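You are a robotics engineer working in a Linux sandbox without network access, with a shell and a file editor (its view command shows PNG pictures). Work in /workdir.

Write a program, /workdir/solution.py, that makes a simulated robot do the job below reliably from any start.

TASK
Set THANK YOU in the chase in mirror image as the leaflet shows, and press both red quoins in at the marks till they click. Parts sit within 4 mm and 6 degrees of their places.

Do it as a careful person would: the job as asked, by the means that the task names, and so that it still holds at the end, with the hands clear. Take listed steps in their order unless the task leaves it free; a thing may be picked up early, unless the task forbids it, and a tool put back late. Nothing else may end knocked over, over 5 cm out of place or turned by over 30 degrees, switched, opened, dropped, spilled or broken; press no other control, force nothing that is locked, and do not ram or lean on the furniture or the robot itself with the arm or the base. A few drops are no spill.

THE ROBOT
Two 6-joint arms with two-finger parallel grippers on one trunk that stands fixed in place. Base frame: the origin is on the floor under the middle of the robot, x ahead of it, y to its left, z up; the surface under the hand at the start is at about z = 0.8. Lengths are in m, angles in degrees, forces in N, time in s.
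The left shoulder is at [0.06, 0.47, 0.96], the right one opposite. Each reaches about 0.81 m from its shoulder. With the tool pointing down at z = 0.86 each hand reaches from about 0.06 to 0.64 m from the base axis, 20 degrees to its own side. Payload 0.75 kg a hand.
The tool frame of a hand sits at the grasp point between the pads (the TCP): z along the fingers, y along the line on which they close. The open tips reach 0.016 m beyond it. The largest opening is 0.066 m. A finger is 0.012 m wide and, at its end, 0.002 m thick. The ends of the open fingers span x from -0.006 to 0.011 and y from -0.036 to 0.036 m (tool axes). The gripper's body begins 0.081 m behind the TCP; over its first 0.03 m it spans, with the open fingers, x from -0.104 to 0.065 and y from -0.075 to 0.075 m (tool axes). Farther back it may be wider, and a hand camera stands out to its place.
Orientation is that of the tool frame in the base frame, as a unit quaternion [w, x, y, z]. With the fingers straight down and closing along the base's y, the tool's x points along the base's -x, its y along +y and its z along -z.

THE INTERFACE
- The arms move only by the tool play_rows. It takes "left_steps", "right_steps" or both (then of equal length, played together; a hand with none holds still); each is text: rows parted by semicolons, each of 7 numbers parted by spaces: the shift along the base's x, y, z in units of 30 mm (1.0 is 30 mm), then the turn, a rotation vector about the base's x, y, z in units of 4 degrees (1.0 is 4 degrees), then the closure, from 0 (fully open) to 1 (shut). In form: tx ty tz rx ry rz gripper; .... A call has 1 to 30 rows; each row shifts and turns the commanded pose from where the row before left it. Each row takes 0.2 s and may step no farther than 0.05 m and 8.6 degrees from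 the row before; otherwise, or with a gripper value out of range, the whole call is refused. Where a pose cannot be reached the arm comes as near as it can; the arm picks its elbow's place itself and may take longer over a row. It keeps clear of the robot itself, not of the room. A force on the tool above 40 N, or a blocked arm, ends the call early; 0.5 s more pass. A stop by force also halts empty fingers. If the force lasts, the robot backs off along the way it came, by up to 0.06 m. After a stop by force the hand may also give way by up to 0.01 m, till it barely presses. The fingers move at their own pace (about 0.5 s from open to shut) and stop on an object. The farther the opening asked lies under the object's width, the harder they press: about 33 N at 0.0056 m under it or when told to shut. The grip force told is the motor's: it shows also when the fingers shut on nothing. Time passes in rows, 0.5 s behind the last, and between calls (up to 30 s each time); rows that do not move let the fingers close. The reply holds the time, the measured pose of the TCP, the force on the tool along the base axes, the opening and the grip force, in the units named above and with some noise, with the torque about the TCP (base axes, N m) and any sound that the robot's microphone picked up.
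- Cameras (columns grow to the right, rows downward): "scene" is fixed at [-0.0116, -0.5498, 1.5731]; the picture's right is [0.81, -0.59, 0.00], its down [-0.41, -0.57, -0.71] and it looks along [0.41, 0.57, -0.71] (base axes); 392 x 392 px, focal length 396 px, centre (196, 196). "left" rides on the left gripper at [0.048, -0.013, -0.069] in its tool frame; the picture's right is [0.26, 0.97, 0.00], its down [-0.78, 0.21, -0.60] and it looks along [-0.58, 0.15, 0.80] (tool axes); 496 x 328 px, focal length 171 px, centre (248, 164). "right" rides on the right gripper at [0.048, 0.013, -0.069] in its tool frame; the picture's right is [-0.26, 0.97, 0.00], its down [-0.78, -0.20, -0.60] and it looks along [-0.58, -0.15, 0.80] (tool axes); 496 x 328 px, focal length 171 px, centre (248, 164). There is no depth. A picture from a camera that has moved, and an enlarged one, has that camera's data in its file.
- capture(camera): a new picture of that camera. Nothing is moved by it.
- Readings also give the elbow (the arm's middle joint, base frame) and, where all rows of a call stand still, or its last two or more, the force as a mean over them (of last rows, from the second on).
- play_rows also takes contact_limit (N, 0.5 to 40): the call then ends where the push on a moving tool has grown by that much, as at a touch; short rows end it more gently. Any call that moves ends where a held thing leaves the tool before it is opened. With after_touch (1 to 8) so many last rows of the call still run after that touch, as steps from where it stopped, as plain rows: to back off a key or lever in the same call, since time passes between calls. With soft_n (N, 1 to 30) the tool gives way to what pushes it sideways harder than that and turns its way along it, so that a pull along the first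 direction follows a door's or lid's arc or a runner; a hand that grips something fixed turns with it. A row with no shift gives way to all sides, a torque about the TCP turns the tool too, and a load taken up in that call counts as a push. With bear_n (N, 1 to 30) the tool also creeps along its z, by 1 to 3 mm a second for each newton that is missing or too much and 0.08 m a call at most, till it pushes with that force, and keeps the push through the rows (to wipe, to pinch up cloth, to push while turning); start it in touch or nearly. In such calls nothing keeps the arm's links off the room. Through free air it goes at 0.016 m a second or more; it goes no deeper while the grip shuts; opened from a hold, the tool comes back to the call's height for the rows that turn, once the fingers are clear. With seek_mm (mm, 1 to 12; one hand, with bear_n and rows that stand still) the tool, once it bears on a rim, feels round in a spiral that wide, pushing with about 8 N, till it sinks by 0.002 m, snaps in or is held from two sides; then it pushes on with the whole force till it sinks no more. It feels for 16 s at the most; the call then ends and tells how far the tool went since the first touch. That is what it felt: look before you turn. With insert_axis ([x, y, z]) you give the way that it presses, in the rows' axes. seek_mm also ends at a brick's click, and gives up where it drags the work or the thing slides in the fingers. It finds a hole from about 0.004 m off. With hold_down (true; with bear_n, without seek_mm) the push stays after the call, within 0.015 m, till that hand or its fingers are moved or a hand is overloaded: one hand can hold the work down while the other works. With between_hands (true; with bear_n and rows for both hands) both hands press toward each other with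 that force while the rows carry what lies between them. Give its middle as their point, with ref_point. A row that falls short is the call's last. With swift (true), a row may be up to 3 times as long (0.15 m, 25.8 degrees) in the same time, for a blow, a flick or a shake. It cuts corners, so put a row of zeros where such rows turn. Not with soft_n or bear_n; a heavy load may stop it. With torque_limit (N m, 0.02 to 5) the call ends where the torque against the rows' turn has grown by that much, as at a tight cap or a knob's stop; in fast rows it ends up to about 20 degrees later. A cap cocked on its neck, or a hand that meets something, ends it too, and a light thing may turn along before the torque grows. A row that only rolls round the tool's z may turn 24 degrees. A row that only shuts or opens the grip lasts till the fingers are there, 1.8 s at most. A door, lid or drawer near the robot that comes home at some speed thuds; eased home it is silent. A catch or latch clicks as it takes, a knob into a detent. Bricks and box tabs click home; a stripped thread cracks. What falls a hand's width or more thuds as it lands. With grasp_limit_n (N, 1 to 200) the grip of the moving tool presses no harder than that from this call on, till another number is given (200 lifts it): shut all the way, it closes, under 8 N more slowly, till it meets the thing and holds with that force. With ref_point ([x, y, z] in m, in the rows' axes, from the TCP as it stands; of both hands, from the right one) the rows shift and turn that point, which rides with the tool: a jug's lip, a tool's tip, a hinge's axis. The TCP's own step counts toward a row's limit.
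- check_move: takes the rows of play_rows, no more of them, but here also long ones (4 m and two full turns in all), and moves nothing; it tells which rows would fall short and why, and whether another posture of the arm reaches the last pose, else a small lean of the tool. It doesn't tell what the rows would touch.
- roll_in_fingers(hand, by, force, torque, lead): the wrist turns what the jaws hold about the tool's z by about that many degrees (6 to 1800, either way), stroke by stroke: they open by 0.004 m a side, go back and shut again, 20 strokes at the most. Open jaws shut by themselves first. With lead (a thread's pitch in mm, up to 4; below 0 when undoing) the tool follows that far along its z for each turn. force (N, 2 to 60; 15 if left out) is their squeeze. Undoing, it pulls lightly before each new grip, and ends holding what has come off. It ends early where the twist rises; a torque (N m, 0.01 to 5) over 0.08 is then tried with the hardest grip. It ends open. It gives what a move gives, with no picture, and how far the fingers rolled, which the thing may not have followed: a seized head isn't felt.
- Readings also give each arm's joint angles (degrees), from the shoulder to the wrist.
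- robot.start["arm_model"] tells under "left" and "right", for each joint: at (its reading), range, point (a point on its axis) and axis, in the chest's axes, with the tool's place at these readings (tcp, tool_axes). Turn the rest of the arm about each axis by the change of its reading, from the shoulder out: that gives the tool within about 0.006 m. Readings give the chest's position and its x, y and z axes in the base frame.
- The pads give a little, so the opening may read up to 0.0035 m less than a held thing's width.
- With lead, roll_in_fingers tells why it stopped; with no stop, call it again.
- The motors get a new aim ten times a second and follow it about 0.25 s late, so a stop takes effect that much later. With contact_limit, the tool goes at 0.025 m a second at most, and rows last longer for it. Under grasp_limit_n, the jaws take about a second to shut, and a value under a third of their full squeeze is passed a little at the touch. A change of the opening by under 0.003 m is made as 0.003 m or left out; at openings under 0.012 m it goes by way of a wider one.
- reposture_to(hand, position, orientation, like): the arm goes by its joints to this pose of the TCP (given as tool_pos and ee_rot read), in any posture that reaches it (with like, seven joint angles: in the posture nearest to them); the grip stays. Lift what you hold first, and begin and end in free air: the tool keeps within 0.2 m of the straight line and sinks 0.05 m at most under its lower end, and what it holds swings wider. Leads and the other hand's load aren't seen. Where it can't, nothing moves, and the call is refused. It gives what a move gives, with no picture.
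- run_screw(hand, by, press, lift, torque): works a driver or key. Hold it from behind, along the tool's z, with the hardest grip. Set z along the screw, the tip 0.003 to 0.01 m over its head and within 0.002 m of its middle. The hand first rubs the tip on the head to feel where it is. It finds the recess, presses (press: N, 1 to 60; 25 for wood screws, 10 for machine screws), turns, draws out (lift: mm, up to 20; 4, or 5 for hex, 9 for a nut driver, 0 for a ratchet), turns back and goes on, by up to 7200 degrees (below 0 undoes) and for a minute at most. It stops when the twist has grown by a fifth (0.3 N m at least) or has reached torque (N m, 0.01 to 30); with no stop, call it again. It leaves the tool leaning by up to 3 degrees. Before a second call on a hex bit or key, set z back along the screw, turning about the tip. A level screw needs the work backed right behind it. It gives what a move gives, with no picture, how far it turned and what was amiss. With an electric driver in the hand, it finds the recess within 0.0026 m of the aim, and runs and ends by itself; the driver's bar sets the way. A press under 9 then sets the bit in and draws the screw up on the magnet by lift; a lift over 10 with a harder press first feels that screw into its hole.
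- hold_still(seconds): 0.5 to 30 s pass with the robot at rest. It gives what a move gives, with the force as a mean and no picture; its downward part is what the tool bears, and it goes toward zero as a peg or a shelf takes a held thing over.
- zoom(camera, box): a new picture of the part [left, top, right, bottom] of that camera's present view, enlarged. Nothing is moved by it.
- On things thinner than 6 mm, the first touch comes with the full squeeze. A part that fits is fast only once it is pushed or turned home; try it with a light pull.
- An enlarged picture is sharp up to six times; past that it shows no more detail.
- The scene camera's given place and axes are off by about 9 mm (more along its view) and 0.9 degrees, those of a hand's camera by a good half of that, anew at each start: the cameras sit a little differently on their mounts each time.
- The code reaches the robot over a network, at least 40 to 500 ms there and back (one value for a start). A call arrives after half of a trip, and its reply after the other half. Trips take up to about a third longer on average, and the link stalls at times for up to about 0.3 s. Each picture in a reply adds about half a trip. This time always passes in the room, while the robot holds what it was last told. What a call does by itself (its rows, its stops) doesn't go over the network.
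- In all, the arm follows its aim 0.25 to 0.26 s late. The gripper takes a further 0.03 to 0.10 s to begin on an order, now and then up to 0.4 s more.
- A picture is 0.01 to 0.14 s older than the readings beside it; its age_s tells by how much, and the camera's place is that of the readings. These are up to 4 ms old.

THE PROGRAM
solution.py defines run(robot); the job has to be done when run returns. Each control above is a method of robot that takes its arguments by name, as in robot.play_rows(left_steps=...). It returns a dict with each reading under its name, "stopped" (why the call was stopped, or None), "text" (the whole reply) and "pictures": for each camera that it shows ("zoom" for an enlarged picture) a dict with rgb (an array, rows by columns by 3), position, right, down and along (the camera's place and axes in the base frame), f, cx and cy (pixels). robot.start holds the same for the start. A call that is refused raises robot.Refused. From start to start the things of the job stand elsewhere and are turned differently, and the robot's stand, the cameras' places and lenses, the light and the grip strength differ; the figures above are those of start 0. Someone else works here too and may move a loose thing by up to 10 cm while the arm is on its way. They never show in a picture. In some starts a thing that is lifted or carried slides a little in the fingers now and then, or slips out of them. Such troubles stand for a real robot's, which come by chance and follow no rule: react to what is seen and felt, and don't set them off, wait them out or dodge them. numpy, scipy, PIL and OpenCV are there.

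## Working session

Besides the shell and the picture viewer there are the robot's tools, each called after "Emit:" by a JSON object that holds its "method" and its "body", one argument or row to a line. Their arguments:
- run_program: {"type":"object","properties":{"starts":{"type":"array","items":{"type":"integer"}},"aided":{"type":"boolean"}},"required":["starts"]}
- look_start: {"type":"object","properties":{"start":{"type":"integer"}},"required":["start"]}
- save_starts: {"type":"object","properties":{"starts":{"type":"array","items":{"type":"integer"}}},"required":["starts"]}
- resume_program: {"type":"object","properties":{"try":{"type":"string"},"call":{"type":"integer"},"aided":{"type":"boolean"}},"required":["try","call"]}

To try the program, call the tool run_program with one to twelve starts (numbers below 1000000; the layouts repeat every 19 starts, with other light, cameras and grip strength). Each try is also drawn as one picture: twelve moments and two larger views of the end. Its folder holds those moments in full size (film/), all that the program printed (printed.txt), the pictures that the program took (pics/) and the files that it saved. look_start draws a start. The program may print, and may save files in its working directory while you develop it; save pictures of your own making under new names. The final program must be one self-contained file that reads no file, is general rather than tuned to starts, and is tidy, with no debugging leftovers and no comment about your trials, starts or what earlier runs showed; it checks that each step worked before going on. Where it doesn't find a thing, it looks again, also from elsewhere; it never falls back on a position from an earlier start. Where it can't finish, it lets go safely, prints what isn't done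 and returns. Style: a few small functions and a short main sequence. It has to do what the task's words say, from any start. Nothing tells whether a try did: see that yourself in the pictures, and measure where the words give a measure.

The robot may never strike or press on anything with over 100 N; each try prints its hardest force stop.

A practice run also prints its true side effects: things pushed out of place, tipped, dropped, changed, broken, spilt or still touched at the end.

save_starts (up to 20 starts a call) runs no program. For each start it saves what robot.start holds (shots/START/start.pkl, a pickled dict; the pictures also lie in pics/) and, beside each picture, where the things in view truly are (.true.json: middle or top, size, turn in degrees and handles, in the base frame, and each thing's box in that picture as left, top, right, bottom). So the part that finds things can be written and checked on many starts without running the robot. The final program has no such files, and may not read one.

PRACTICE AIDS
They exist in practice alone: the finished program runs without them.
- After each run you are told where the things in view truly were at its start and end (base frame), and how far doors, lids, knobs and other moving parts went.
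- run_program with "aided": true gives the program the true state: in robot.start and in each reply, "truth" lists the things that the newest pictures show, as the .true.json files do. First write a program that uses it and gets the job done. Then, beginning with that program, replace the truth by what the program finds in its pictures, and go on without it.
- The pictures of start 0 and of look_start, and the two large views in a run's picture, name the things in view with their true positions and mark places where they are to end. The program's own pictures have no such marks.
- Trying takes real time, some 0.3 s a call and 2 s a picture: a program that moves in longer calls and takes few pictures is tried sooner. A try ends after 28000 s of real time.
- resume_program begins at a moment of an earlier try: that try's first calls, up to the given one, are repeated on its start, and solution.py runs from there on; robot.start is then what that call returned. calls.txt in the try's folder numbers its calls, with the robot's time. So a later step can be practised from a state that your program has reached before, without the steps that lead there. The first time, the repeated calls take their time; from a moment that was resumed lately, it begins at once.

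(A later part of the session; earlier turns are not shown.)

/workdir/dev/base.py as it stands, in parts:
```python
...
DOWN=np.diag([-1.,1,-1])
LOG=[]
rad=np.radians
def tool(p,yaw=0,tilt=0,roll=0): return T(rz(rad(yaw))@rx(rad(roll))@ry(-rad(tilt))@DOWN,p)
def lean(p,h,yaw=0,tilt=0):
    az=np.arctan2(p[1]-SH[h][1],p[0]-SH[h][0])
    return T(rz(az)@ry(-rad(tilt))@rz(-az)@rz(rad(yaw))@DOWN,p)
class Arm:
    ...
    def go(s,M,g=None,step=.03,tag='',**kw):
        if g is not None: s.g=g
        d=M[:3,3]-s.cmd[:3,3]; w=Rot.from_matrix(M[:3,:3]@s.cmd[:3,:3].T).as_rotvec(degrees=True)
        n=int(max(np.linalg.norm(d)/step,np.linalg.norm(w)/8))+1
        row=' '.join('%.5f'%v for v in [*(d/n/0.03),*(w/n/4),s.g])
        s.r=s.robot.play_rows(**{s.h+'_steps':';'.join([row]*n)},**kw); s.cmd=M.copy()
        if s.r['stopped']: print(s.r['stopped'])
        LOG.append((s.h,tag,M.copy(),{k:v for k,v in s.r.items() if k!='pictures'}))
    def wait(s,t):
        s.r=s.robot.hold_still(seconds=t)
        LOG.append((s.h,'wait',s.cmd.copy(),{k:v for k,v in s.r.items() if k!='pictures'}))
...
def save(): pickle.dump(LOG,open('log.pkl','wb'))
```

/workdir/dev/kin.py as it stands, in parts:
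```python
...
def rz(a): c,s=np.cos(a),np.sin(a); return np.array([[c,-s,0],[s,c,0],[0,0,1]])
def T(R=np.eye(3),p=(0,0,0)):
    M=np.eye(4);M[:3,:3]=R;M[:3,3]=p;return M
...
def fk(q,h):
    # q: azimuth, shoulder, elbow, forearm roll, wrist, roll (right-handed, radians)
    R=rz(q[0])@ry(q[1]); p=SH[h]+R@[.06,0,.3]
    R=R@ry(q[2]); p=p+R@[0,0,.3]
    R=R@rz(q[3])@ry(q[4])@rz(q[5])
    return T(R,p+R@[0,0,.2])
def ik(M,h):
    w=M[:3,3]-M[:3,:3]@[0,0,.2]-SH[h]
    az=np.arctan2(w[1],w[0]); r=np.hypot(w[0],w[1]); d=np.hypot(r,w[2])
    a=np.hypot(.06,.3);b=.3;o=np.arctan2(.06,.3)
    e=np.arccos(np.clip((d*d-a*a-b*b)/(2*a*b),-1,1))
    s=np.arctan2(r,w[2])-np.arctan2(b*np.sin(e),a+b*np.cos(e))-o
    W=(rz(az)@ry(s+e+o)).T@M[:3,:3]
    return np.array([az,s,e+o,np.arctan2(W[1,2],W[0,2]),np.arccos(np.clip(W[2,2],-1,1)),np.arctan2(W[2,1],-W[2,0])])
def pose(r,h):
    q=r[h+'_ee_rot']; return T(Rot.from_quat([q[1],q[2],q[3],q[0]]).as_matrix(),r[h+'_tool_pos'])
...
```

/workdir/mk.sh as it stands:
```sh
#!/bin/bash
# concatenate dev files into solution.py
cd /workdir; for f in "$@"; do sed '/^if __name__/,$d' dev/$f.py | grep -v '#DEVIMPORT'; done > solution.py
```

View /workdir/tmp/a.png

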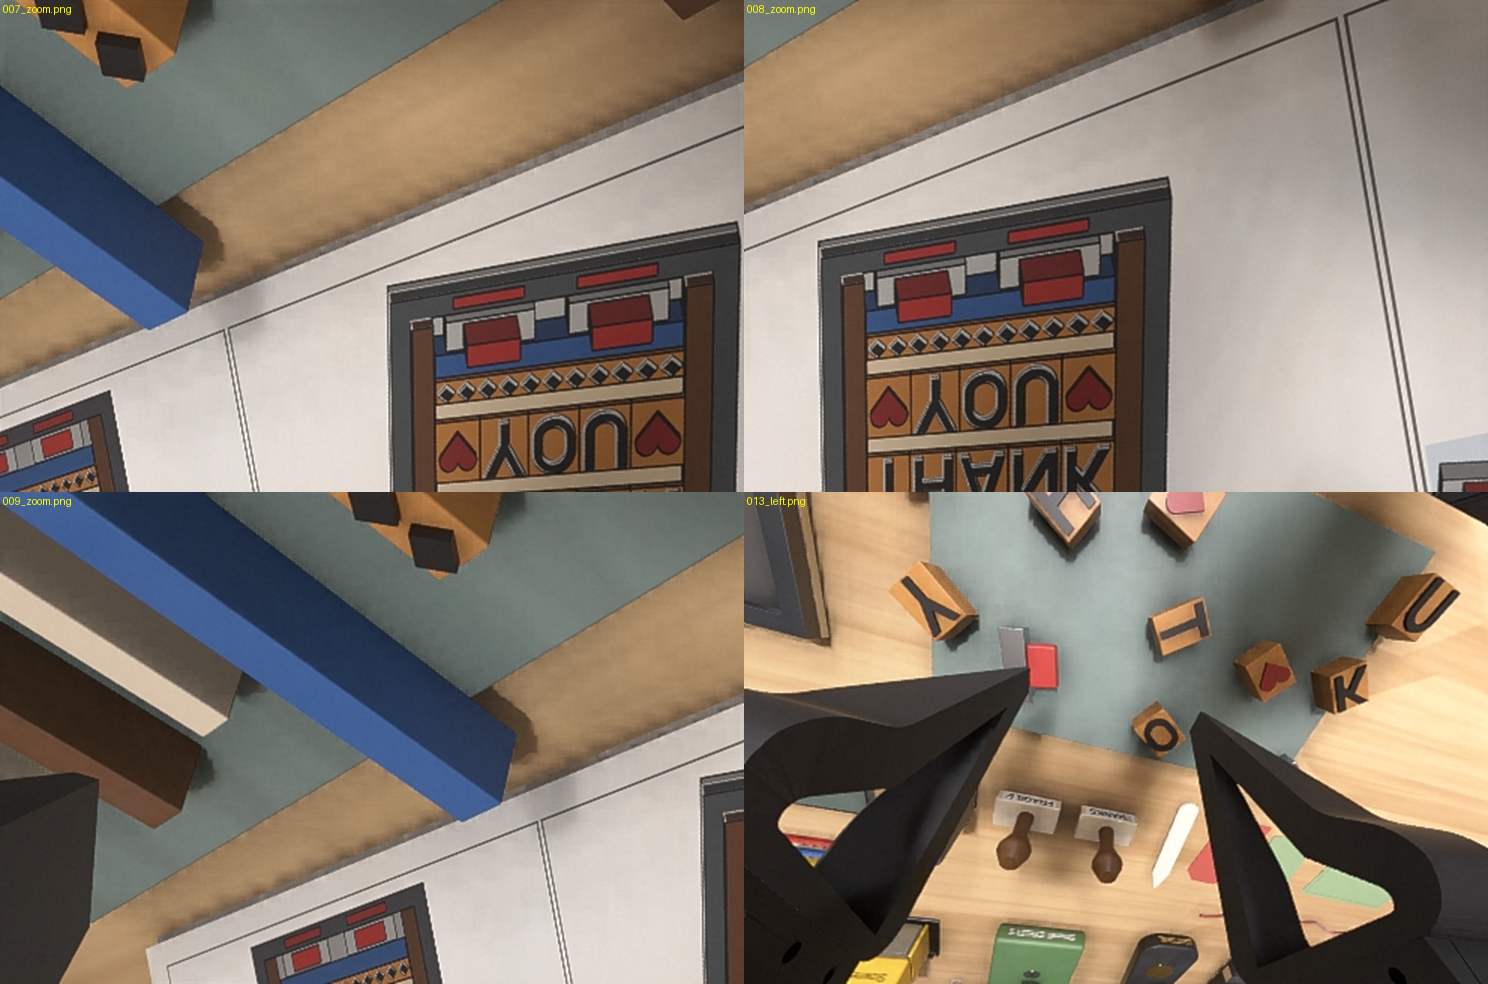

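```bash
cd /workdir && cat runs/005_start16/solution.py | tail -30 && cat > dev/t_j.py <<'E'
import sys;sys.path.insert(0,'dev')
from kin import *
import pickle
np.set_printoptions(precision=2,suppress=True,linewidth=200)
L=pickle.load(open(sys.argv[1],'rb'))
for h,tag,M,r in L[:int(sys.argv[2])]:
    if 'pic' in tag: continue
    P=pose(r,h);qc=np.degrees(ik(M,h));q=np.degrees(ik(P,h))
    print(h[0],tag[:6].ljust(6),'%5.1f'%r['time_s'],'qc',qc.round(1),'lag',qc-q,'dp',(P[:3,3]-M[:3,3])*1e3)
print(L[0][3])
E
python3 dev/t_j.py runs/005_start16/log.pkl 60 | cut -c1-900
```

```text
    s=np.arctan2(r,w[2])-np.arctan2(b*np.sin(e),a+b*np.cos(e))-o
    W=(rz(az)@ry(s+e+o)).T@M[:3,:3]
    return np.array([az,s,e+o,np.arctan2(W[1,2],W[0,2]),np.arccos(np.clip(W[2,2],-1,1)),np.arctan2(W[2,1],-W[2,0])])
def pose(r,h):
    q=r[h+'_ee_rot']; return T(Rot.from_quat([q[1],q[2],q[3],q[0]]).as_matrix(),r[h+'_tool_pos'])
import time,pickle
DOWN=np.diag([-1.,1,-1])
LOG=[]
class Arm:
    def __init__(s,robot,h): s.robot=robot;s.h=h;s.r=robot.start;s.cmd=pose(s.r,h)
    def go(s,M,g=0,step=.03,tag='',**kw):
        d=M[:3,3]-s.cmd[:3,3]; w=Rot.from_matrix(M[:3,:3]@s.cmd[:3,:3].T).as_rotvec(degrees=True)
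        n=int(max(np.linalg.norm(d)/step,np.linalg.norm(w)/8))+1
        row=' '.join('%.5f'%v for v in [*(d/n/0.03),*(w/n/4),g])
        s.r=s.robot.play_rows(**{s.h+'_steps':';'.join([row]*n)},**kw); s.cmd=M.copy()
        LOG.append((s.h,tag,M.copy(),{k:v for k,v in s.r.items() if k!='pictures'}))
    def wait(s,t):
        s.r=s.robot.hold_still(seconds=t)
        LOG.append((s.h,'wait',s.cmd.copy(),{k:v for k,v in s.r.items() if k!='pictures'}))
def run(robot):
    R=Arm(robot,'right');R.go(T(DOWN,[.33,-.3,1.0]))
    A=Arm(robot,'left')
    M=T(DOWN,[.42,.12,.92]);A.go(M)
    for t in (1,2,5,10): A.wait(t)
    q=ik(M,'left')
    for j in range(6):
        for d in [.5]*6+[-.5]*8+[3,0,-2]:
            q[j]+=np.radians(d); A.go(fk(q,'left'),tag='j%d'%j)
    A.wait(5)
    pickle.dump(LOG,open('log.pkl','wb'))
r          2.0 qc [ 32.2  -6.4 108.9   0.   77.5  32.2] lag [-0.01 -0.57  0.97 -0.57 -0.86 -0.01] dp [0.5 2.7 1.8]
l          4.4 qc [-44.2  31.8  70.5   0.   77.8 -44.2] lag [ 0.26  0.79 -1.86  0.07  0.18 -0.1 ] dp [-7.1  3.4 -2.6]
l wait     6.0 qc [-44.2  31.8  70.5   0.   77.8 -44.2] lag [ 0.22  0.69 -1.68  0.15  0.19 -0.16] dp [-6.5  2.9 -2.6]
l wait     8.7 qc [-44.2  31.8  70.5   0.   77.8 -44.2] lag [ 0.21  0.59 -1.49  0.08  0.5  -0.15] dp [-4.9  1.8 -2.5]
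l wait    14.3 qc [-44.2  31.8  70.5   0.   77.8 -44.2] lag [ 0.22  0.58 -1.58  0.08  0.59 -0.14] dp [-5.   1.8 -3. ]
l wait    24.9 qc [-44.2  31.8  70.5   0.   77.8 -44.2] lag [ 0.23  0.53 -1.63 -0.01  0.62 -0.11] dp [-5.   2.1 -3.7]
l j0      25.8 qc [-43.7  31.8  70.5  -0.   77.8 -44.2] lag [ 0.19  0.54 -1.71  0.16  1.01 -0.24] dp [-4.44  1.25 -4.  ]
l j0      26.6 qc [-43.2  31.8  70.5   0.   77.8 -44.2] lag [ 0.43  0.52 -1.66 -0.    0.97 -0.22] dp [-5.45 -0.04 -3.9 ]
l j0      27.4 qc [-42.7  31.8  70.5  -0.   77.8 -44.2] lag [ 0.17  0.51 -1.64  0.16  0.8  -0.22] dp [-4.64  1.56 -3.9 ]
l j0      28.2 qc [-42.2  31.8  70.5  -0.   77.8 -44.2] lag [ 0.17  0.52 -1.65  0.07  0.56 -0.01] dp [-5.1   2.32 -3.9 ]
l j0      29.1 qc [-41.7  31.8  70.5  -0.   77.8 -44.2] lag [ 0.26  0.47 -1.56  0.07  0.69 -0.08] dp [-5.02  1.16 -3.9 ]
l j0      29.9 qc [-41.2  31.8  70.5   0.   77.8 -44.2] lag [ 0.2   0.52 -1.66 -0.1   0.74 -0.14] dp [-4.52  2.08 -3.9 ]
l j0      30.7 qc [-41.7  31.8  70.5  -0.   77.8 -44.2] lag [-0.11  0.49 -1.54 -0.1   0.65  0.05] dp [-2.52  3.96 -3.6 ]
l j0      31.6 qc [-42.2  31.8  70.5  -0.   77.8 -44.2] lag [-0.19  0.51 -1.54  0.16  0.7  -0.04] dp [-2.5   3.72 -3.4 ]
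l j0      32.4 qc [-42.7  31.8  70.5  -0.   77.8 -44.2] lag [-0.06  0.55 -1.59 -0.01  0.72  0.05] dp [-2.94  3.46 -3.3 ]
l j0      33.2 qc [-43.2  31.8  70.5   0.   77.8 -44.2] lag [-0.29  0.51 -1.59  0.07  0.66  0.07] dp [-1.85  4.86 -3.6 ]
l j0      34.1 qc [-43.7  31.8  70.5  -0.   77.8 -44.2] lag [-0.08  0.51 -1.68  0.16  1.   -0.05] dp [-2.74  2.85 -4.1 ]
l j0      34.9 qc [-44.2  31.8  70.5   0.   77.8 -44.2] lag [-0.38  0.44 -1.58  0.16  0.65 -0.19] dp [-1.5  5.3 -4.2]
l j0      35.7 qc [-44.7  31.8  70.5   0.   77.8 -44.2] lag [-0.07  0.48 -1.64  0.16  0.84  0.04] dp [-3.03  3.13 -4.2 ]
l j0      36.7 qc [-45.2  31.8  70.5   0.   77.8 -44.2] lag [-0.19  0.57 -1.62  0.08  0.65 -0.01] dp [-2.44  4.43 -3.3 ]
l j0      37.5 qc [-42.2  31.8  70.5   0.   77.8 -44.2] lag [-0.19  0.53 -1.56  0.15  0.69 -0.28] dp [-2.5   3.82 -3.3 ]
l j0      38.3 qc [-42.2  31.8  70.5   0.   77.8 -44.2] lag [-0.19  0.53 -1.56  0.15  0.69 -0.28] dp [-2.5   3.82 -3.3 ]
l j0      39.2 qc [-44.2  31.8  70.5  -0.   77.8 -44.2] lag [ 0.15  0.5  -1.57  0.08  0.82  0.02] dp [-4.   1.7 -3.6]
l j1      40.0 qc [-44.2  32.3  70.5   0.   77.8 -44.2] lag [ 0.04  0.85 -1.72  0.16  0.72 -0.33] dp [-4.14  2.74 -1.32]
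l j1      40.8 qc [-44.2  32.8  70.5  -0.   77.8 -44.2] lag [ 0.05  0.85 -1.81  0.15  0.99 -0.1 ] dp [-3.84  2.36 -1.74]
l j1      41.6 qc [-44.2  33.3  70.5   0.   77.8 -44.2] lag [ 0.07  0.85 -1.83  0.15  1.01 -0.08] dp [-3.93  2.25 -1.77]
l j1      42.5 qc [-44.2  33.8  70.5   0.   77.8 -44.2] lag [ 0.08  0.84 -1.78  0.14  0.99 -0.07] dp [-3.88  2.11 -1.6 ]
l j1      43.3 qc [-44.2  34.3  70.5  -0.   77.8 -44.2] lag [ 0.04  1.07 -1.75  0.22  0.99 -0.13] dp [-3.51  1.95  0.56]
l j1      44.1 qc [-44.2  34.8  70.5  -0.   77.8 -44.2] lag [-0.01  0.98 -1.73  0.21  0.91 -0.18] dp [-3.41  2.46 -0.08]
l j1      45.0 qc [-44.2  34.3  70.5  -0.   77.8 -44.2] lag [-0.    0.38 -1.56  0.03  0.68 -0.24] dp [-3.51  3.25 -4.44]
l j1      45.8 qc [-44.2  33.8  70.5   0.   77.8 -44.2] lag [ 0.02  0.02 -2.01  0.12  1.24 -0.36] dp [-4.28  3.41 -9.9 ]
l j1      46.6 qc [-44.2  33.3  70.5   0.   77.8 -44.2] lag [ 0.02 -0.48 -1.72  0.2   0.7  -0.26] dp [ -5.13   3.85 -12.77]
l j1      47.5 qc [-44.2  32.8  70.5  -0.   77.8 -44.2] lag [ 0.05 -0.74 -1.72  0.04  0.94 -0.31] dp [ -4.44   3.56 -15.04]
l j1      48.4 qc [-44.2  32.3  70.5   0.   77.8 -44.2] lag [ 0.   -0.69 -1.61  0.14  1.01 -0.15] dp [ -3.74   2.94 -14.12]
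l j1      49.2 qc [-44.2  31.8  70.5  -0.   77.8 -44.2] lag [-0.02 -0.84 -1.65  0.23  0.95 -0.19] dp [ -4.1   3.2 -15.7]
l j1      50.1 qc [-44.2  31.3  70.5  -0.   77.8 -44.2] lag [-0.01 -0.78 -1.53  0.15  0.67 -0.16] dp [ -4.14   3.43 -14.58]
l j1      50.9 qc [-44.2  30.8  70.5   0.   77.8 -44.2] lag [ 0.01 -0.77 -1.52  0.07  0.72 -0.12] dp [ -3.85   3.23 -14.47]
l j1      51.7 qc [-44.2  33.8  70.5   0.   77.8 -44.2] lag [ 0.05  1.24 -1.88  0.06  0.93 -0.08] dp [-3.68  2.71  1.4 ]
l j1      52.6 qc [-44.2  33.8  70.5   0.   77.8 -44.2] lag [ 0.04  1.23 -1.94  0.06  1.   -0.09] dp [-3.68  2.81  1.  ]
l j1      53.4 qc [-44.2  31.8  70.5  -0.   77.8 -44.2] lag [ 0.   -0.72 -1.8   0.14  1.06 -0.15] dp [ -4.2   3.4 -15.4]
l j2      54.2 qc [-44.2  31.8  71.    0.   77.8 -44.2] lag [ 0.04 -0.4  -1.81 -0.02  1.09 -0.07] dp [ -3.84   3.39 -12.65]
l j2      55.0 qc [-44.2  31.8  71.5   0.   77.8 -44.2] lag [-0.03 -0.39 -1.7   0.05  1.22 -0.16] dp [ -2.97   2.96 -11.92]
l j2      55.9 qc [-44.2  31.8  72.    0.   77.8 -44.2] lag [-0.02 -0.5  -1.03  0.22  1.   -0.3 ] dp [-1.78  0.92 -9.52]
l j2      56.7 qc [-44.2  31.8  72.5   0.   77.8 -44.2] lag [ 0.03 -0.49 -1.04 -0.04  0.78 -0.19] dp [-2.08  1.86 -9.43]
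l j2      57.5 qc [-44.2  31.8  73.    0.   77.8 -44.2] lag [-0.02 -0.42 -1.48  0.19  0.92 -0.3 ] dp [ -3.56   2.79 -10.96]
l j2      58.4 qc [-44.2  31.8  73.5   0.   77.8 -44.2] lag [-0.01 -0.37 -1.32  0.1   0.96 -0.27] dp [-2.72  2.31 -9.72]
l j2      59.2 qc [-44.2  31.8  73.    0.   77.8 -44.2] lag [-0.01 -0.37 -1.73  0.1   0.71 -0.27] dp [ -4.76   4.29 -11.66]
l j2      60.0 qc [-44.2  31.8  72.5   0.   77.8 -44.2] lag [-0.   -0.33 -1.75  0.11  0.51 -0.26] dp [ -5.28   4.66 -11.43]
l j2      60.9 qc [-44.2  31.8  72.    0.   77.8 -44.2] lag [-0.01 -0.25 -2.15  0.11  0.82 -0.27] dp [ -5.78   5.22 -12.82]
l j2      61.7 qc [-44.2  31.8  71.5   0.   77.8 -44.2] lag [ 0.01 -0.3  -1.9   0.04  0.69 -0.23] dp [ -5.17   4.66 -12.12]
l j2      62.5 qc [-44.2  31.8  71.    0.   77.8 -44.2] lag [ 0.01 -0.2  -1.74  0.06  0.74 -0.24] dp [ -4.34   3.89 -10.55]
l j2      63.4 qc [-44.2  31.8  70.5  -0.   77.8 -44.2] lag [ 0.02 -0.3  -1.62  0.06  0.54 -0.23] dp [ -4.5   3.9 -10.8]
l j2      64.2 qc [-44.2  31.8  70.    0.   77.8 -44.2] lag [ 0.03 -0.15 -1.92  0.07  0.67 -0.21] dp [ -5.14   4.3  -11.07]
l j2      65.0 qc [-44.2  31.8  69.5   0.   77.8 -44.2] lag [ 0.01 -0.29 -1.74  0.07  0.46 -0.24] dp [ -4.97   4.37 -11.46]
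l j2      65.9 qc [-44.2  31.8  72.5   0.   77.8 -44.2] lag [-0.   -0.19 -0.91  0.13  0.83 -0.26] dp [-1.48  0.86 -6.23]
l j2      66.7 qc [-44.2  31.8  72.5   0.   77.8 -44.2] lag [ 0.   -0.24 -1.15  0.04  0.72 -0.23] dp [-2.48  2.16 -7.83]
l j2      67.5 qc [-44.2  31.8  70.5   0.   77.8 -44.2] lag [-0.07 -0.14 -1.79  0.14  0.79 -0.45] dp [ -4.    4.1 -10.3]
l j3      68.4 qc [-44.2  31.8  70.5   0.5  77.8 -44.2] lag [-0.07 -0.11 -1.67  0.23  0.89 -0.35] dp [-3.59  3.18 -9.41]
l j3      69.2 qc [-44.2  31.8  70.5   1.   77.8 -44.2] lag [-0.06 -0.15 -1.26  0.23  0.37 -0.23] dp [-3.58  3.06 -7.73]
l j3      70.0 qc [-44.2  31.8  70.5   1.5  77.8 -44.2] lag [-0.04 -0.08 -1.34  0.24  0.71 -0.21] dp [-3.08  2.34 -7.57]
{'stopped': None, 'text': "time_s: 2.0\nleft_tool_pos: [0.2963, 0.1928, 1.1329]\nleft_ee_rot: [-0.005, 0.001, 1.0, 0.005]\nleft_wrist_force: [1.0, -0.4, 0.2]\nleft_ft_torque: [0.05, -0.04, 0.03]\nleft_width: 0.0659\nleft_grip_force: 0.0\nleft_joint angles: [49.5, 3.4, 0.0, 71.8, 0.1, 105.7, 49.3]\nleft_elbow: [0.11, 0.4111, 1.2562]\nright_tool_pos: [0.3305, -0.2973, 1.0018]\nright_ee_rot: [-0.006, 0.001, 1.0, 0.002]\nright_wrist_force: [7.9, 4.5, 1.9]\nright_ft_torque: [-0.19, 0.19, -0.01]\nright_width: 0.0659\nright_grip_force: 0.0\nright_joint angles: [32.2, -5.7, 0.0, 107.8, 0.5, 78.5, 32.2]\nright_elbow: [0.085, -0.454, 1.2639]\nright joints allow a turn about the tool's z of: [140.0, -200.0]\nchest position: [0.0, -0.0002, 0.96]\nchest axes: [[1.0, 0.0, 0.0], [0.0, 1.0, 0.0], [0.0, 0.0, 1.0]]", 'time_s': 2.0, 'left_tool_pos': [0.2963, 0.1928, 1.1329], 'left_ee_rot': [-0.005, 0.001, 
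```

```bash
cd /workdir && cat > dev/e3.py <<'E'
def rows_of(cmd,qs,h,g):
    out=[]
    for q in qs:
        M=fk(q,h);d=M[:3,3]-cmd[:3,3];w=Rot.from_matrix(M[:3,:3]@cmd[:3,:3].T).as_rotvec(degrees=True)
        n=int(max(np.linalg.norm(d)/.048,np.linalg.norm(w)/8.4))+1
        out+=[' '.join('%.5f'%v for v in [*(d/n/0.03),*(w/n/4),g])]*n;cmd=M
    return out,cmd
class A2:
    def __init__(s,robot,h):
        s.robot=robot;s.h=h;s.cmd=pose(robot.start,h);s.q=ik(s.cmd,h)
        s.b=np.zeros(6);s.d=rad([.2,.9,.45,.15,.25,.15]);s.dir=np.zeros(6)
    def play(s,qs):
        rows,s.cmd=rows_of(s.cmd,qs,s.h,0)
        for i in range(0,len(rows),30):
            s.r=s.robot.play_rows(**{s.h+'_steps':';'.join(rows[i:i+30])})
            if s.r['stopped'] or any('reach' in k for k in s.r): print('stop',s.r['stopped'],[k for k in s.r if 'reach' in k])
        s.q=ik(pose(s.r,s.h),s.h)
    def move(s,goal,tag,release=True):
        t0=time.time()
        q0=s.q;e=goal-q0;dist=np.linalg.norm(fk(goal,s.h)[:3,3]-fk(q0,s.h)[:3,3])
        sg=np.sign(e)*(np.abs(e)>rad([.02,.02,.03,.08,.06,.15]))
        lag=s.b+sg*s.d
        n=2+int(np.sqrt(max(dist,np.abs(e).max()*.2)/.004)*1.5)
        fr=np.sin(np.arange(1,n+1)/n*np.pi/2)**2
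        qs=[q0+s.b+.7*sg*s.d]+[q0+lag+e*f for f in fr]+[goal+lag]*2
        if release: qs+=[goal+s.b]
        s.play(qs)
        LOG.append(dict(h=s.h,tag=tag,q0=q0,goal=goal,push=goal+lag,q=s.q,b=s.b.copy(),d=s.d.copy(),sg=sg,t=s.r['time_s'],real=time.time()-t0,n=len(qs)))
        inn=(goal-s.q)*(sg!=0)
        same=(sg==s.dir)|(np.abs(e)>rad(3))
        s.b=s.b+np.where(same,.8,.4)*inn;s.d=np.maximum(s.d+np.where(same,0,.4)*inn*sg,rad(.05))
        s.dir=np.where(sg!=0,sg,s.dir)
def run(robot):
    rng=np.random.default_rng(0);t0=time.time()
    R=A2(robot,'right');R.move(ik(T(DOWN,[.33,-.35,1.0]),'right'),'park')
    A=A2(robot,'left')
    for name,M in (('mid',lean([.40,.25,.90],'left',0,0)),('far',lean([.42,.10,.90],'left',0,0)),('tilt',tool([.53,.02,.88],0,35,0)),('tilt2',lean([.56,.0,.88],'left',180,40))):
        q=ik(M,'left');print(name,np.degrees(q).round(1))
        for k in range(3): A.move(q,name+'_go')
        for i in range(8):
            M2=M.copy();M2[:3,3]+=rng.normal(size=3)*.004
            for k in range(3): A.move(ik(M2,'left'),name+'_s%d'%k)
            M2[2,3]-=.02
            for k in range(2): A.move(ik(M2,'left'),name+'_d%d'%k)
    print('real',t0,time.time())
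    save()
E
./mk.sh kin base e3
```

```text
(no output)
```

Emit:
{"method": "run_program", "body": {
  "starts": [1,2,3]
}}

```text
start 1: the program ran to its end; ended at 422 s after 174 calls; force stops 0; side effects: none; picture: runs/009_start1/film.png
truly, at the start (base frame, m): printing chase middle [0.507, 0.004, 0.809], turned -87.0 degrees; letter t block middle [0.587, 0.295, 0.82], turned -91.0 degrees; letter h block middle [0.511, 0.458, 0.82], turned -155.0 degrees; letter a block middle [0.421, 0.171, 0.818], turned 104.0 degrees; letter n block middle [0.537, 0.203, 0.82], turned 160.0 degrees; letter k block middle [0.431, 0.312, 0.82], turned -104.0 degrees; heart block middle [0.487, 0.199, 0.82], turned -84.0 degrees; letter y block middle [0.646, 0.182, 0.816], turned -163.0 degrees; letter o block middle [0.555, 0.141, 0.817], turned 19.0 degrees; letter u block middle [0.539, 0.368, 0.82], turned 26.0 degrees; heart block middle [0.422, 0.242, 0.818], turned 64.0 degrees; long side stick middle [0.53, -0.13, 0.817], turned 0.0 degrees; long side stick middle [0.53, -0.33, 0.817], turned 0.0 degrees; diamond border middle [0.53, -0.21, 0.82], turned 0.0 degrees; diamond border middle [0.463, -0.426, 0.82], turned 27.0 degrees; pale spacer stick middle [0.472, -0.182, 0.817], turned 179.0 degrees
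truly, at the end (base frame, m): printing chase middle [0.507, 0.004, 0.809], turned -87.0 degrees; letter t block middle [0.587, 0.295, 0.82], turned -91.0 degrees; letter a block middle [0.421, 0.171, 0.818], turned 104.0 degrees; letter n block middle [0.537, 0.203, 0.82], turned 160.0 degrees; letter k block middle [0.431, 0.312, 0.82], turned -104.0 degrees; heart block middle [0.487, 0.199, 0.82], turned -84.0 degrees; letter y block middle [0.646, 0.182, 0.816], turned -163.0 degrees; letter o block middle [0.555, 0.141, 0.817], turned 19.0 degrees; letter u block middle [0.539, 0.368, 0.82], turned 26.0 degrees; heart block middle [0.422, 0.242, 0.818], turned 64.0 degrees; long side stick middle [0.53, -0.13, 0.817], turned 0.0 degrees; long side stick middle [0.53, -0.33, 0.817], turned 0.0 degrees; diamond border middle [0.53, -0.21, 0.82], turned 0.0 degrees; diamond border middle [0.463, -0.426, 0.82], turned 27.0 degrees; pale spacer stick middle [0.472, -0.182, 0.817], turned 179.0 degrees; pale spacer stick middle [0.53, -0.29, 0.817], turned 0.0 degrees
mid [-32.9  15.2 101.3   0.   63.5 -32.9]
far [-45.8  35.8  67.4   0.   76.8 -45.8]
tilt [-51.7  53.5  45.3  30.8  61.5 -62. ]
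tilt2 [-43.2  49.6  55.   -0.   35.4 136.8]
real 1798491466.9950798 1798491889.889903

start 2: the program ran to its end; ended at 371 s after 174 calls; force stops 0; side effects: none; picture: runs/009_start2/film.png
truly, at the start (base frame, m): printing chase middle [0.411, 0.066, 0.809], turned -90.0 degrees; letter t block middle [0.386, 0.275, 0.82], turned 92.0 degrees; letter h block middle [0.361, 0.519, 0.82], turned 20.0 degrees; letter a block middle [0.546, 0.522, 0.815], turned 15.0 degrees; letter n block middle [0.375, 0.214, 0.82], turned 6.0 degrees; letter k block middle [0.438, 0.448, 0.82], turned 6.0 degrees; heart block middle [0.42, 0.527, 0.818], turned 4.0 degrees; letter y block middle [0.315, 0.196, 0.816], turned -18.0 degrees; letter o block middle [0.544, 0.402, 0.817], turned 130.0 degrees; letter u block middle [0.503, 0.467, 0.82], turned 71.0 degrees; heart block middle [0.437, 0.222, 0.82], turned -145.0 degrees; long side stick middle [0.43, -0.112, 0.817], turned -3.0 degrees; long side stick middle [0.419, -0.312, 0.817], turned -3.0 degrees; diamond border middle [0.426, -0.192, 0.82], turned -3.0 degrees; diamond border middle [0.415, -0.392, 0.82], turned -3.0 degrees; pale spacer stick middle [0.328, -0.148, 0.817], turned 86.0 degrees
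truly, at the end (base frame, m): printing chase middle [0.411, 0.066, 0.809], turned -90.0 degrees; letter t block middle [0.386, 0.275, 0.82], turned 92.0 degrees; letter h block middle [0.361, 0.519, 0.82], turned 20.0 degrees; letter a block middle [0.546, 0.522, 0.815], turned 15.0 degrees; letter n block middle [0.375, 0.214, 0.82], turned 6.0 degrees; letter k block middle [0.438, 0.448, 0.82], turned 6.0 degrees; heart block middle [0.42, 0.527, 0.818], turned 4.0 degrees; letter y block middle [0.315, 0.196, 0.816], turned -18.0 degrees; letter o block middle [0.544, 0.402, 0.817], turned 130.0 degrees; letter u block middle [0.503, 0.467, 0.82], turned 71.0 degrees; heart block middle [0.437, 0.222, 0.82], turned -145.0 degrees; long side stick middle [0.43, -0.112, 0.817], turned -3.0 degrees; long side stick middle [0.419, -0.312, 0.817], turned -3.0 degrees; diamond border middle [0.426, -0.192, 0.82], turned -3.0 degrees; diamond border middle [0.415, -0.392, 0.82], turned -3.0 degrees; pale spacer stick middle [0.328, -0.148, 0.817], turned 86.0 degrees
mid [-32.9  15.2 101.3   0.   63.5 -32.9]
far [-45.8  35.8  67.4   0.   76.8 -45.8]
tilt [-51.7  53.5  45.3  30.8  61.5 -62. ]
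tilt2 [-43.2  49.6  55.   -0.   35.4 136.8]
real 1798491466.995995 1798491876.1801333

start 3: the program ran to its end; ended at 403 s after 174 calls; force stops 0; side effects: none; picture: runs/009_start3/film.png
truly, at the start (base frame, m): printing chase middle [0.388, 0.067, 0.809], turned -91.0 degrees; letter t block middle [0.496, 0.455, 0.819], turned 169.0 degrees; letter h block middle [0.497, 0.394, 0.816], turned 160.0 degrees; letter a block middle [0.378, 0.533, 0.817], turned 58.0 degrees; letter n block middle [0.456, 0.512, 0.82], turned -19.0 degrees; letter k block middle [0.455, 0.336, 0.82], turned -139.0 degrees; heart block middle [0.324, 0.219, 0.82], turned -119.0 degrees; letter y block middle [0.266, 0.328, 0.817], turned -71.0 degrees; letter o block middle [0.38, 0.292, 0.82], turned -64.0 degrees; letter u block middle [0.377, 0.377, 0.82], turned 77.0 degrees; heart block middle [0.358, 0.474, 0.82], turned -75.0 degrees; long side stick middle [0.283, -0.144, 0.817], turned -92.0 degrees; long side stick middle [0.367, -0.274, 0.817], turned -5.0 degrees; diamond border middle [0.377, -0.154, 0.82], turned -5.0 degrees; diamond border middle [0.36, -0.353, 0.82], turned -5.0 degrees; pale spacer stick middle [0.38, -0.114, 0.817], turned -5.0 degrees
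truly, at the end (base frame, m): printing chase middle [0.388, 0.067, 0.809], turned -91.0 degrees; letter t block middle [0.496, 0.455, 0.819], turned 169.0 degrees; letter h block middle [0.497, 0.394, 0.816], turned 160.0 degrees; letter a block middle [0.378, 0.533, 0.817], turned 58.0 degrees; letter n block middle [0.456, 0.512, 0.82], turned -19.0 degrees; letter k block middle [0.455, 0.336, 0.82], turned -139.0 degrees; heart block middle [0.324, 0.219, 0.82], turned -119.0 degrees; letter y block middle [0.266, 0.328, 0.817], turned -71.0 degrees; letter o block middle [0.38, 0.292, 0.82], turned -64.0 degrees; letter u block middle [0.377, 0.377, 0.82], turned 77.0 degrees; heart block middle [0.358, 0.474, 0.82], turned -75.0 degrees; long side stick middle [0.283, -0.144, 0.817], turned -92.0 degrees; long side stick middle [0.367, -0.274, 0.817], turned -5.0 degrees; diamond border middle [0.377, -0.154, 0.82], turned -5.0 degrees; diamond border middle [0.36, -0.353, 0.82], turned -5.0 degrees; pale spacer stick middle [0.38, -0.114, 0.817], turned -5.0 degrees
mid [-32.9  15.2 101.3   0.   63.5 -32.9]
far [-45.8  35.8  67.4   0.   76.8 -45.8]
tilt [-51.7  53.5  45.3  30.8  61.5 -62. ]
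tilt2 [-43.2  49.6  55.   -0.   35.4 136.8]
real 1798491466.978362 1798491918.366716
```

```bash
cd /workdir && cat > dev/t_m.py <<'E'
import sys;sys.path.insert(0,'dev')
from kin import *
import pickle,collections,glob
np.set_printoptions(precision=2,suppress=True,linewidth=200)
S=collections.defaultdict(list)
for f in sorted(glob.glob(f'runs/{sys.argv[1]}_*/log.pkl')):
    L=pickle.load(open(f,'rb'));t=0
    print(f,np.polyfit([l['n'] for l in L],[l['real'] for l in L],1))
    for l in L:
        h=l['h'];G=fk(l['goal'],h);P=fk(l['q'],h)
        e=rz(-l['q'][0])@(P[:3,3]-G[:3,3])*1e3;w=np.linalg.norm(Rot.from_matrix(P[:3,:3]@G[:3,:3].T).as_rotvec(degrees=True))
        S[l['tag']].append(np.r_[e,w,np.degrees(l['q']-l['goal']),np.degrees(l['b']),np.degrees(l['d'])])
for k,v in S.items():
    v=np.array(v);print(k.ljust(9),len(v),'rms r,t,z,w',np.sqrt((v[:,:4]**2).mean(0)),'q',np.sqrt((v[:,4:10]**2).mean(0)),*(('b',v[:,10:16].mean(0),'d',v[:,16:].mean(0)) if 'd1' in k else ()))
E
python3 dev/t_m.py 009
```

```text
runs/009_start1/log.pkl [0.25 0.53]
runs/009_start2/log.pkl [0.28 0.17]
runs/009_start3/log.pkl [0.3  0.24]
park      3 rms r,t,z,w [2.14 0.53 5.55 0.81] q [0.59 0.68 0.54 0.78 0.93 0.76]
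mid_go    9 rms r,t,z,w [2.23 1.01 2.99 0.62] q [0.15 0.32 0.39 0.3  0.08 0.32]
mid_s0    24 rms r,t,z,w [1.26 0.69 1.34 0.35] q [0.1  0.18 0.22 0.12 0.15 0.25]
mid_s1    24 rms r,t,z,w [1.03 0.69 1.01 0.34] q [0.1  0.13 0.19 0.15 0.18 0.25]
mid_s2    24 rms r,t,z,w [0.99 0.68 0.99 0.32] q [0.08 0.15 0.18 0.15 0.19 0.19]
mid_d0    24 rms r,t,z,w [1.37 0.65 1.09 0.31] q [0.08 0.19 0.3  0.14 0.22 0.16]
mid_d1    24 rms r,t,z,w [1.11 0.54 0.89 0.37] q [0.07 0.13 0.16 0.12 0.25 0.23] b [-0.12  0.2  -0.68  0.33  0.17 -0.22] d [0.11 0.72 0.26 0.13 0.14 0.19]
far_go    9 rms r,t,z,w [0.91 0.6  2.63 0.44] q [0.1  0.26 0.29 0.27 0.24 0.26]
far_s0    24 rms r,t,z,w [0.81 0.69 1.47 0.31] q [0.08 0.24 0.28 0.11 0.28 0.13]
far_s1    24 rms r,t,z,w [0.76 0.57 1.32 0.3 ] q [0.07 0.17 0.22 0.11 0.23 0.17]
far_s2    24 rms r,t,z,w [0.74 0.69 1.35 0.36] q [0.08 0.17 0.21 0.14 0.24 0.19]
far_d0    24 rms r,t,z,w [0.88 0.64 1.71 0.32] q [0.05 0.26 0.24 0.14 0.2  0.17]
far_d1    24 rms r,t,z,w [0.85 0.54 1.46 0.3 ] q [0.07 0.16 0.25 0.1  0.26 0.18] b [-0.05 -0.16 -1.11  0.06  0.55 -0.01] d [0.12 0.88 0.26 0.09 0.14 0.18]
tilt_go   9 rms r,t,z,w [1.28 0.84 3.9  0.39] q [0.07 0.38 0.85 0.17 0.54 0.3 ]
tilt_s0   24 rms r,t,z,w [1.04 2.07 2.77 0.36] q [0.19 0.29 0.57 0.2  0.35 0.25]
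tilt_s1   24 rms r,t,z,w [0.92 1.22 2.35 0.32] q [0.12 0.21 0.4  0.15 0.31 0.21]
tilt_s2   24 rms r,t,z,w [0.8  0.91 3.37 0.42] q [0.07 0.28 0.35 0.14 0.31 0.23]
tilt_d0   24 rms r,t,z,w [1.18 1.15 3.23 0.41] q [0.11 0.28 0.34 0.16 0.23 0.18]
tilt_d1   24 rms r,t,z,w [1.05 1.26 2.49 0.37] q [0.11 0.2  0.46 0.15 0.32 0.25] b [-0.   -0.14 -2.   -0.14  1.07  0.31] d [0.15 1.   0.18 0.13 0.16 0.13]
tilt2_go  9 rms r,t,z,w [0.89 1.66 1.87 1.23] q [0.15 0.88 2.09 0.25 2.4  0.31]
tilt2_s0  24 rms r,t,z,w [1.12 1.22 2.24 0.41] q [0.09 0.29 0.47 0.23 0.34 0.28]
tilt2_s1  24 rms r,t,z,w [0.78 0.67 2.58 0.39] q [0.05 0.21 0.3  0.36 0.35 0.3 ]
tilt2_s2  24 rms r,t,z,w [1.22 0.84 3.17 0.43] q [0.06 0.16 0.41 0.35 0.33 0.33]
tilt2_d0  24 rms r,t,z,w [1.47 1.06 3.01 0.44] q [0.08 0.31 0.46 0.28 0.28 0.32]
tilt2_d1  24 rms r,t,z,w [1.11 0.92 2.09 0.41] q [0.09 0.14 0.3  0.31 0.31 0.35] b [ 0.   -1.49  1.44 -0.22 -3.01  0.21] d [0.1  1.07 0.18 0.21 0.21 0.28]
```

```bash
cd /workdir && cat > dev/t_m2.py <<'E'
import sys;sys.path.insert(0,'dev')
from kin import *
import pickle,collections,glob
np.set_printoptions(precision=2,suppress=True,linewidth=200,sign=' ',floatmode='fixed')
L=pickle.load(open(sys.argv[1],'rb'));D=np.degrees
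for l in L[int(sys.argv[2]):int(sys.argv[3])]:
    h=l['h'];G=fk(l['goal'],h);P=fk(l['q'],h)
    e=rz(-l['q'][0])@(P[:3,3]-G[:3,3])*1e3
    print(l['tag'].ljust(7),'want',D(l['goal']-l['q0']),'got',D(l['q']-l['q0']),'lag',D(l['push']-l['q']),e)
E
python3 dev/t_m2.py runs/009_start2/log.pkl 44 75
```

```text
far_go  want [-13.03  17.83 -34.17   0.00  16.34 -12.69] got [-12.96  18.35 -34.23   0.16  16.37 -13.11] lag [-0.03  0.45 -1.39 -0.03  0.64  0.26] [-0.37  1.20 -4.40]
far_go  want [-0.07 -0.52  0.06 -0.16 -0.03  0.42] got [-0.05 -0.54  0.55  0.01 -0.49  0.41] lag [-0.04 -1.07 -1.29 -0.14  1.05  0.35] [-0.65  0.77 -2.30]
far_go  want [-0.02  0.02 -0.49 -0.17  0.46  0.02] got [-0.08  0.03 -0.29 -0.08  0.34  0.06] lag [ 0.02  0.55 -1.59 -0.19  0.77  0.22] [-0.49 -0.22 -1.10]
far_s0  want [ 0.37  0.64 -0.77 -0.08  0.04  0.27] got [ 0.19  0.36 -0.56  0.00  0.03  0.19] lag [ 0.30  0.83 -1.76 -0.26  0.70  0.43] [-0.65 -1.34  1.47]
far_s1  want [ 0.18  0.28 -0.21 -0.08  0.01  0.08] got [ 0.08  0.02 -0.18  0.00 -0.01  0.08] lag [ 0.36  1.03 -1.75 -0.32  0.70  0.34] [ 0.19 -0.63  2.17]
far_s2  want [ 0.10  0.26 -0.03 -0.09  0.02  0.01] got [ 0.28  0.35  0.01 -0.34 -0.04  0.02] lag [ 0.16  0.89 -1.60 -0.06  0.74  0.32] [-0.10  0.78 -1.03]
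far_d0  want [-0.18  1.05  1.86  0.25 -3.00 -0.01] got [-0.25  1.16  1.69  0.25 -3.24  0.04] lag [ 0.02  0.80 -1.20  0.08  0.88  0.29] [ 1.61 -0.61 -0.03]
far_d1  want [ 0.07 -0.10  0.18 -0.00  0.25 -0.04] got [ 0.09  0.06  0.28 -0.00 -0.02  0.21] lag [ 0.17 -0.97 -1.34 -0.01  1.11  0.08] [ 0.18  0.22 -2.03]
far_s0  want [-0.78 -2.28 -1.05  0.00  3.33 -1.00] got [-0.91 -2.18 -1.13  0.00  3.31 -0.91] lag [ 0.14 -1.03 -1.75 -0.01  1.07  0.15] [ 0.35 -1.18 -0.48]
far_s1  want [ 0.13 -0.10  0.08  0.00  0.02 -0.10] got [ 0.16 -0.24  0.13  0.01 -0.21  0.04] lag [ 0.17 -0.88 -1.36 -0.02  1.14  0.15] [ 0.74  0.24  1.02]
far_s2  want [-0.02  0.14 -0.04 -0.01  0.23 -0.14] got [ 0.04  0.18 -0.04 -0.09  0.10  0.06] lag [ 0.02  0.81 -1.76  0.07  1.19  0.09] [ 0.39  0.30 -0.38]
far_d0  want [-0.06  1.09  1.94  0.08 -2.95 -0.20] got [-0.05  1.16  1.48  0.08 -2.57 -0.06] lag [ 0.01  0.75 -0.90  0.08  0.47  0.04] [ 0.81  0.17  1.62]
far_d1  want [-0.02 -0.07  0.45  0.00 -0.38 -0.13] got [ 0.01 -0.11  0.57  0.00 -0.46  0.01] lag [ 0.07 -0.93 -1.11 -0.01  0.63  0.05] [-0.25  0.22 -0.28]
far_s0  want [ 0.02 -1.23 -1.53  0.00  2.76 -0.09] got [ 0.02 -1.01 -1.97 -0.08  3.07  0.04] lag [ 0.17 -1.15 -1.42  0.07  0.92  0.05] [ 0.79 -0.28  0.34]
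far_s1  want [-0.00 -0.21  0.44  0.08 -0.31 -0.13] got [-0.01 -0.07  0.27  0.09 -0.45 -0.03] lag [ 0.10 -1.25 -0.92  0.08  0.75  0.08] [ 1.13 -0.06 -0.46]
far_s2  want [ 0.01 -0.15  0.17 -0.00  0.14 -0.11] got [ 0.01 -0.12  0.28 -0.00  0.01  0.01] lag [ 0.10 -1.25 -1.06 -0.01  1.12  0.07] [-0.07 -0.02 -0.76]
far_d0  want [ 0.00  1.13  1.80  0.00 -2.93 -0.11] got [ 0.00  0.63  2.13 -0.08 -3.00  0.03] lag [ 0.09  0.95 -1.37  0.07  0.80  0.04] [-0.70 -0.24  2.84]
far_d1  want [-0.00  0.50 -0.33  0.08  0.07 -0.14] got [ 0.03  0.48 -0.40 -0.01  0.25  0.03] lag [ 0.06  0.87 -1.78  0.07  0.92  0.02] [-0.21 -0.02  0.54]
far_s0  want [ 0.60 -0.56 -3.25  0.09  3.73  0.46] got [ 0.56 -0.82 -3.25  0.26  3.66  0.62] lag [ 0.20 -0.97 -1.80 -0.09  1.03  0.15] [ 0.49  0.27  2.28]
far_s1  want [ 0.03  0.25 -0.00 -0.17  0.07 -0.16] got [ 0.05  0.23 -0.24 -0.09  0.42 -0.28] lag [ 0.18  0.90 -1.31 -0.33  0.66  0.18] [-0.08  0.41  1.48]
far_s2  want [-0.01  0.03  0.24 -0.08 -0.35  0.12] got [-0.01  0.03  0.12  0.00 -0.48 -0.01] lag [ 0.10  0.89 -1.19 -0.40  0.69  0.30] [ 0.98  0.35  0.58]
far_d0  want [-0.01  1.11  2.08 -0.09 -2.95  0.13] got [ 0.01  0.96  2.47 -0.51 -3.11  0.04] lag [ 0.09  1.03 -1.59  0.04  0.81  0.26] [-1.12 -1.23 -0.62]
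far_d1  want [-0.02  0.14 -0.38  0.42  0.16  0.09] got [-0.02  0.37 -0.70  0.59  0.09 -0.07] lag [ 0.03  0.78 -1.79  0.05  0.95  0.33] [ 1.48  0.56 -0.42]
far_s0  want [-0.49 -1.94 -0.93 -0.17  3.02 -0.33] got [-0.42 -2.37 -0.58 -0.08  2.71 -0.39] lag [-0.04 -0.65 -2.20 -0.13  1.24  0.18] [-0.09  0.94  2.16]
far_s1  want [-0.07  0.44 -0.34 -0.09  0.31  0.06] got [-0.08  0.36 -0.62 -0.00  0.42 -0.08] lag [-0.01  0.90 -1.85 -0.20  1.07  0.37] [ 0.98  0.18  2.06]
far_s2  want [ 0.01  0.07  0.28 -0.09 -0.11  0.15] got [-0.01  0.36 -0.07  0.07  0.12 -0.03] lag [ 0.09  0.59 -1.22 -0.35  0.72  0.40] [ 0.56  0.32 -0.84]
far_d0  want [ 0.03  0.82  2.33 -0.16 -3.31  0.18] got [ 0.00  0.65  2.22 -0.24 -3.28 -0.05] lag [ 0.16  0.82 -1.18 -0.23  0.73  0.50] [ 0.64 -0.46  2.06]
far_d1  want [ 0.02  0.17  0.11  0.08 -0.03  0.23] got [-0.00  0.01  0.40 -0.01 -0.09  0.57] lag [ 0.18  0.95 -1.50 -0.07  0.96  0.11] [-1.05 -0.49 -0.04]
far_s0  want [ 0.36  0.99 -6.28  0.09  5.21 -0.01] got [ 0.33  1.26 -6.73  0.00  5.30 -0.25] lag [ 0.20  0.65 -1.61  0.02  0.97  0.27] [ 1.41 -0.50 -0.16]
far_s1  want [ 0.02 -0.27  0.45  0.08 -0.10  0.24] got [ 0.03 -0.08  0.65 -0.00 -0.25  0.03] lag [ 0.19 -1.11 -1.28  0.09  0.80  0.38] [-0.57 -0.25 -2.76]
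far_s2  want [-0.01 -0.19 -0.20  0.09  0.15  0.21] got [-0.01 -0.37 -0.02  0.26 -0.17  0.06] lag [ 0.11 -0.89 -1.88 -0.09  1.31  0.49] [ 0.48  0.55  0.74]
```

```bash
cd /workdir && cat > dev/e4.py <<'E'
def run(robot):
    R=Arm(robot,'right');R.go(T(DOWN,[.33,-.35,1.0]))
    A=Arm(robot,'left')
    M=lean([.42,.10,.90],'left',0,0);A.go(M,tag='go');az=ik(M,'left')[0]
    up=T(p=[0,0,.03])
    for i in range(6):
        A.go(up@M,step=.011,tag='up');A.go(M,step=.0061,tag='down')
    for name,d in (('rad',rz(az)@[1,0,0]),('tan',rz(az)@[0,1,0]),('z',np.array([0,0,-1.]))):
        for i in range(24):
            M=T(p=d*.0003)@M;A.go(M,tag=name)
    for i in range(8): A.go(M,tag='zero')
    for i in range(8): A.wait(.5)
    save()
E
./mk.sh kin base e4; cat > dev/t_j.py <<'E'
import sys;sys.path.insert(0,'dev')
from kin import *
import pickle
np.set_printoptions(precision=2,suppress=True,linewidth=200,sign=' ',floatmode='fixed')
L=pickle.load(open(sys.argv[1],'rb'))
for h,tag,M,r in L[int(sys.argv[2]):int(sys.argv[3])]:
    if 'pic' in tag: continue
    P=pose(r,h);qc=np.degrees(ik(M,h));q=np.degrees(ik(P,h))
    print(tag[:5].ljust(5),'%5.1f'%r['time_s'],'lag',qc-q,'dp',rz(-np.radians(qc[0]))@(P[:3,3]-M[:3,3])*1e3,r[h+'_joint angles'])
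E
```

```text
(no output)
```

Emit:
{"method": "run_program", "body": {
  "starts": [2]
}}

```text
start 2: the program ran to its end; ended at 92 s after 102 calls; force stops 0; side effects: none; picture: runs/010_start2/film.png
truly, at the start (base frame, m): printing chase middle [0.411, 0.066, 0.809], turned -90.0 degrees; letter t block middle [0.386, 0.275, 0.82], turned 92.0 degrees; letter h block middle [0.361, 0.519, 0.82], turned 20.0 degrees; letter a block middle [0.546, 0.522, 0.815], turned 15.0 degrees; letter n block middle [0.375, 0.214, 0.82], turned 6.0 degrees; letter k block middle [0.438, 0.448, 0.82], turned 6.0 degrees; heart block middle [0.42, 0.527, 0.818], turned 4.0 degrees; letter y block middle [0.315, 0.196, 0.816], turned -18.0 degrees; letter o block middle [0.544, 0.402, 0.817], turned 130.0 degrees; letter u block middle [0.503, 0.467, 0.82], turned 71.0 degrees; heart block middle [0.437, 0.222, 0.82], turned -145.0 degrees; long side stick middle [0.43, -0.112, 0.817], turned -3.0 degrees; long side stick middle [0.419, -0.312, 0.817], turned -3.0 degrees; diamond border middle [0.426, -0.192, 0.82], turned -3.0 degrees; diamond border middle [0.415, -0.392, 0.82], turned -3.0 degrees; pale spacer stick middle [0.328, -0.148, 0.817], turned 86.0 degrees
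truly, at the end (base frame, m): printing chase middle [0.411, 0.066, 0.809], turned -90.0 degrees; letter t block middle [0.386, 0.275, 0.82], turned 92.0 degrees; letter h block middle [0.361, 0.519, 0.82], turned 20.0 degrees; letter a block middle [0.546, 0.522, 0.815], turned 15.0 degrees; letter n block middle [0.375, 0.214, 0.82], turned 6.0 degrees; letter k block middle [0.438, 0.448, 0.82], turned 6.0 degrees; heart block middle [0.42, 0.527, 0.818], turned 4.0 degrees; letter y block middle [0.315, 0.196, 0.816], turned -18.0 degrees; letter o block middle [0.544, 0.402, 0.817], turned 130.0 degrees; letter u block middle [0.503, 0.467, 0.82], turned 71.0 degrees; heart block middle [0.437, 0.222, 0.82], turned -145.0 degrees; long side stick middle [0.43, -0.112, 0.817], turned -3.0 degrees; long side stick middle [0.419, -0.312, 0.817], turned -3.0 degrees; diamond border middle [0.426, -0.192, 0.82], turned -3.0 degrees; diamond border middle [0.415, -0.392, 0.82], turned -3.0 degrees; pale spacer stick middle [0.328, -0.148, 0.817], turned 86.0 degrees
```

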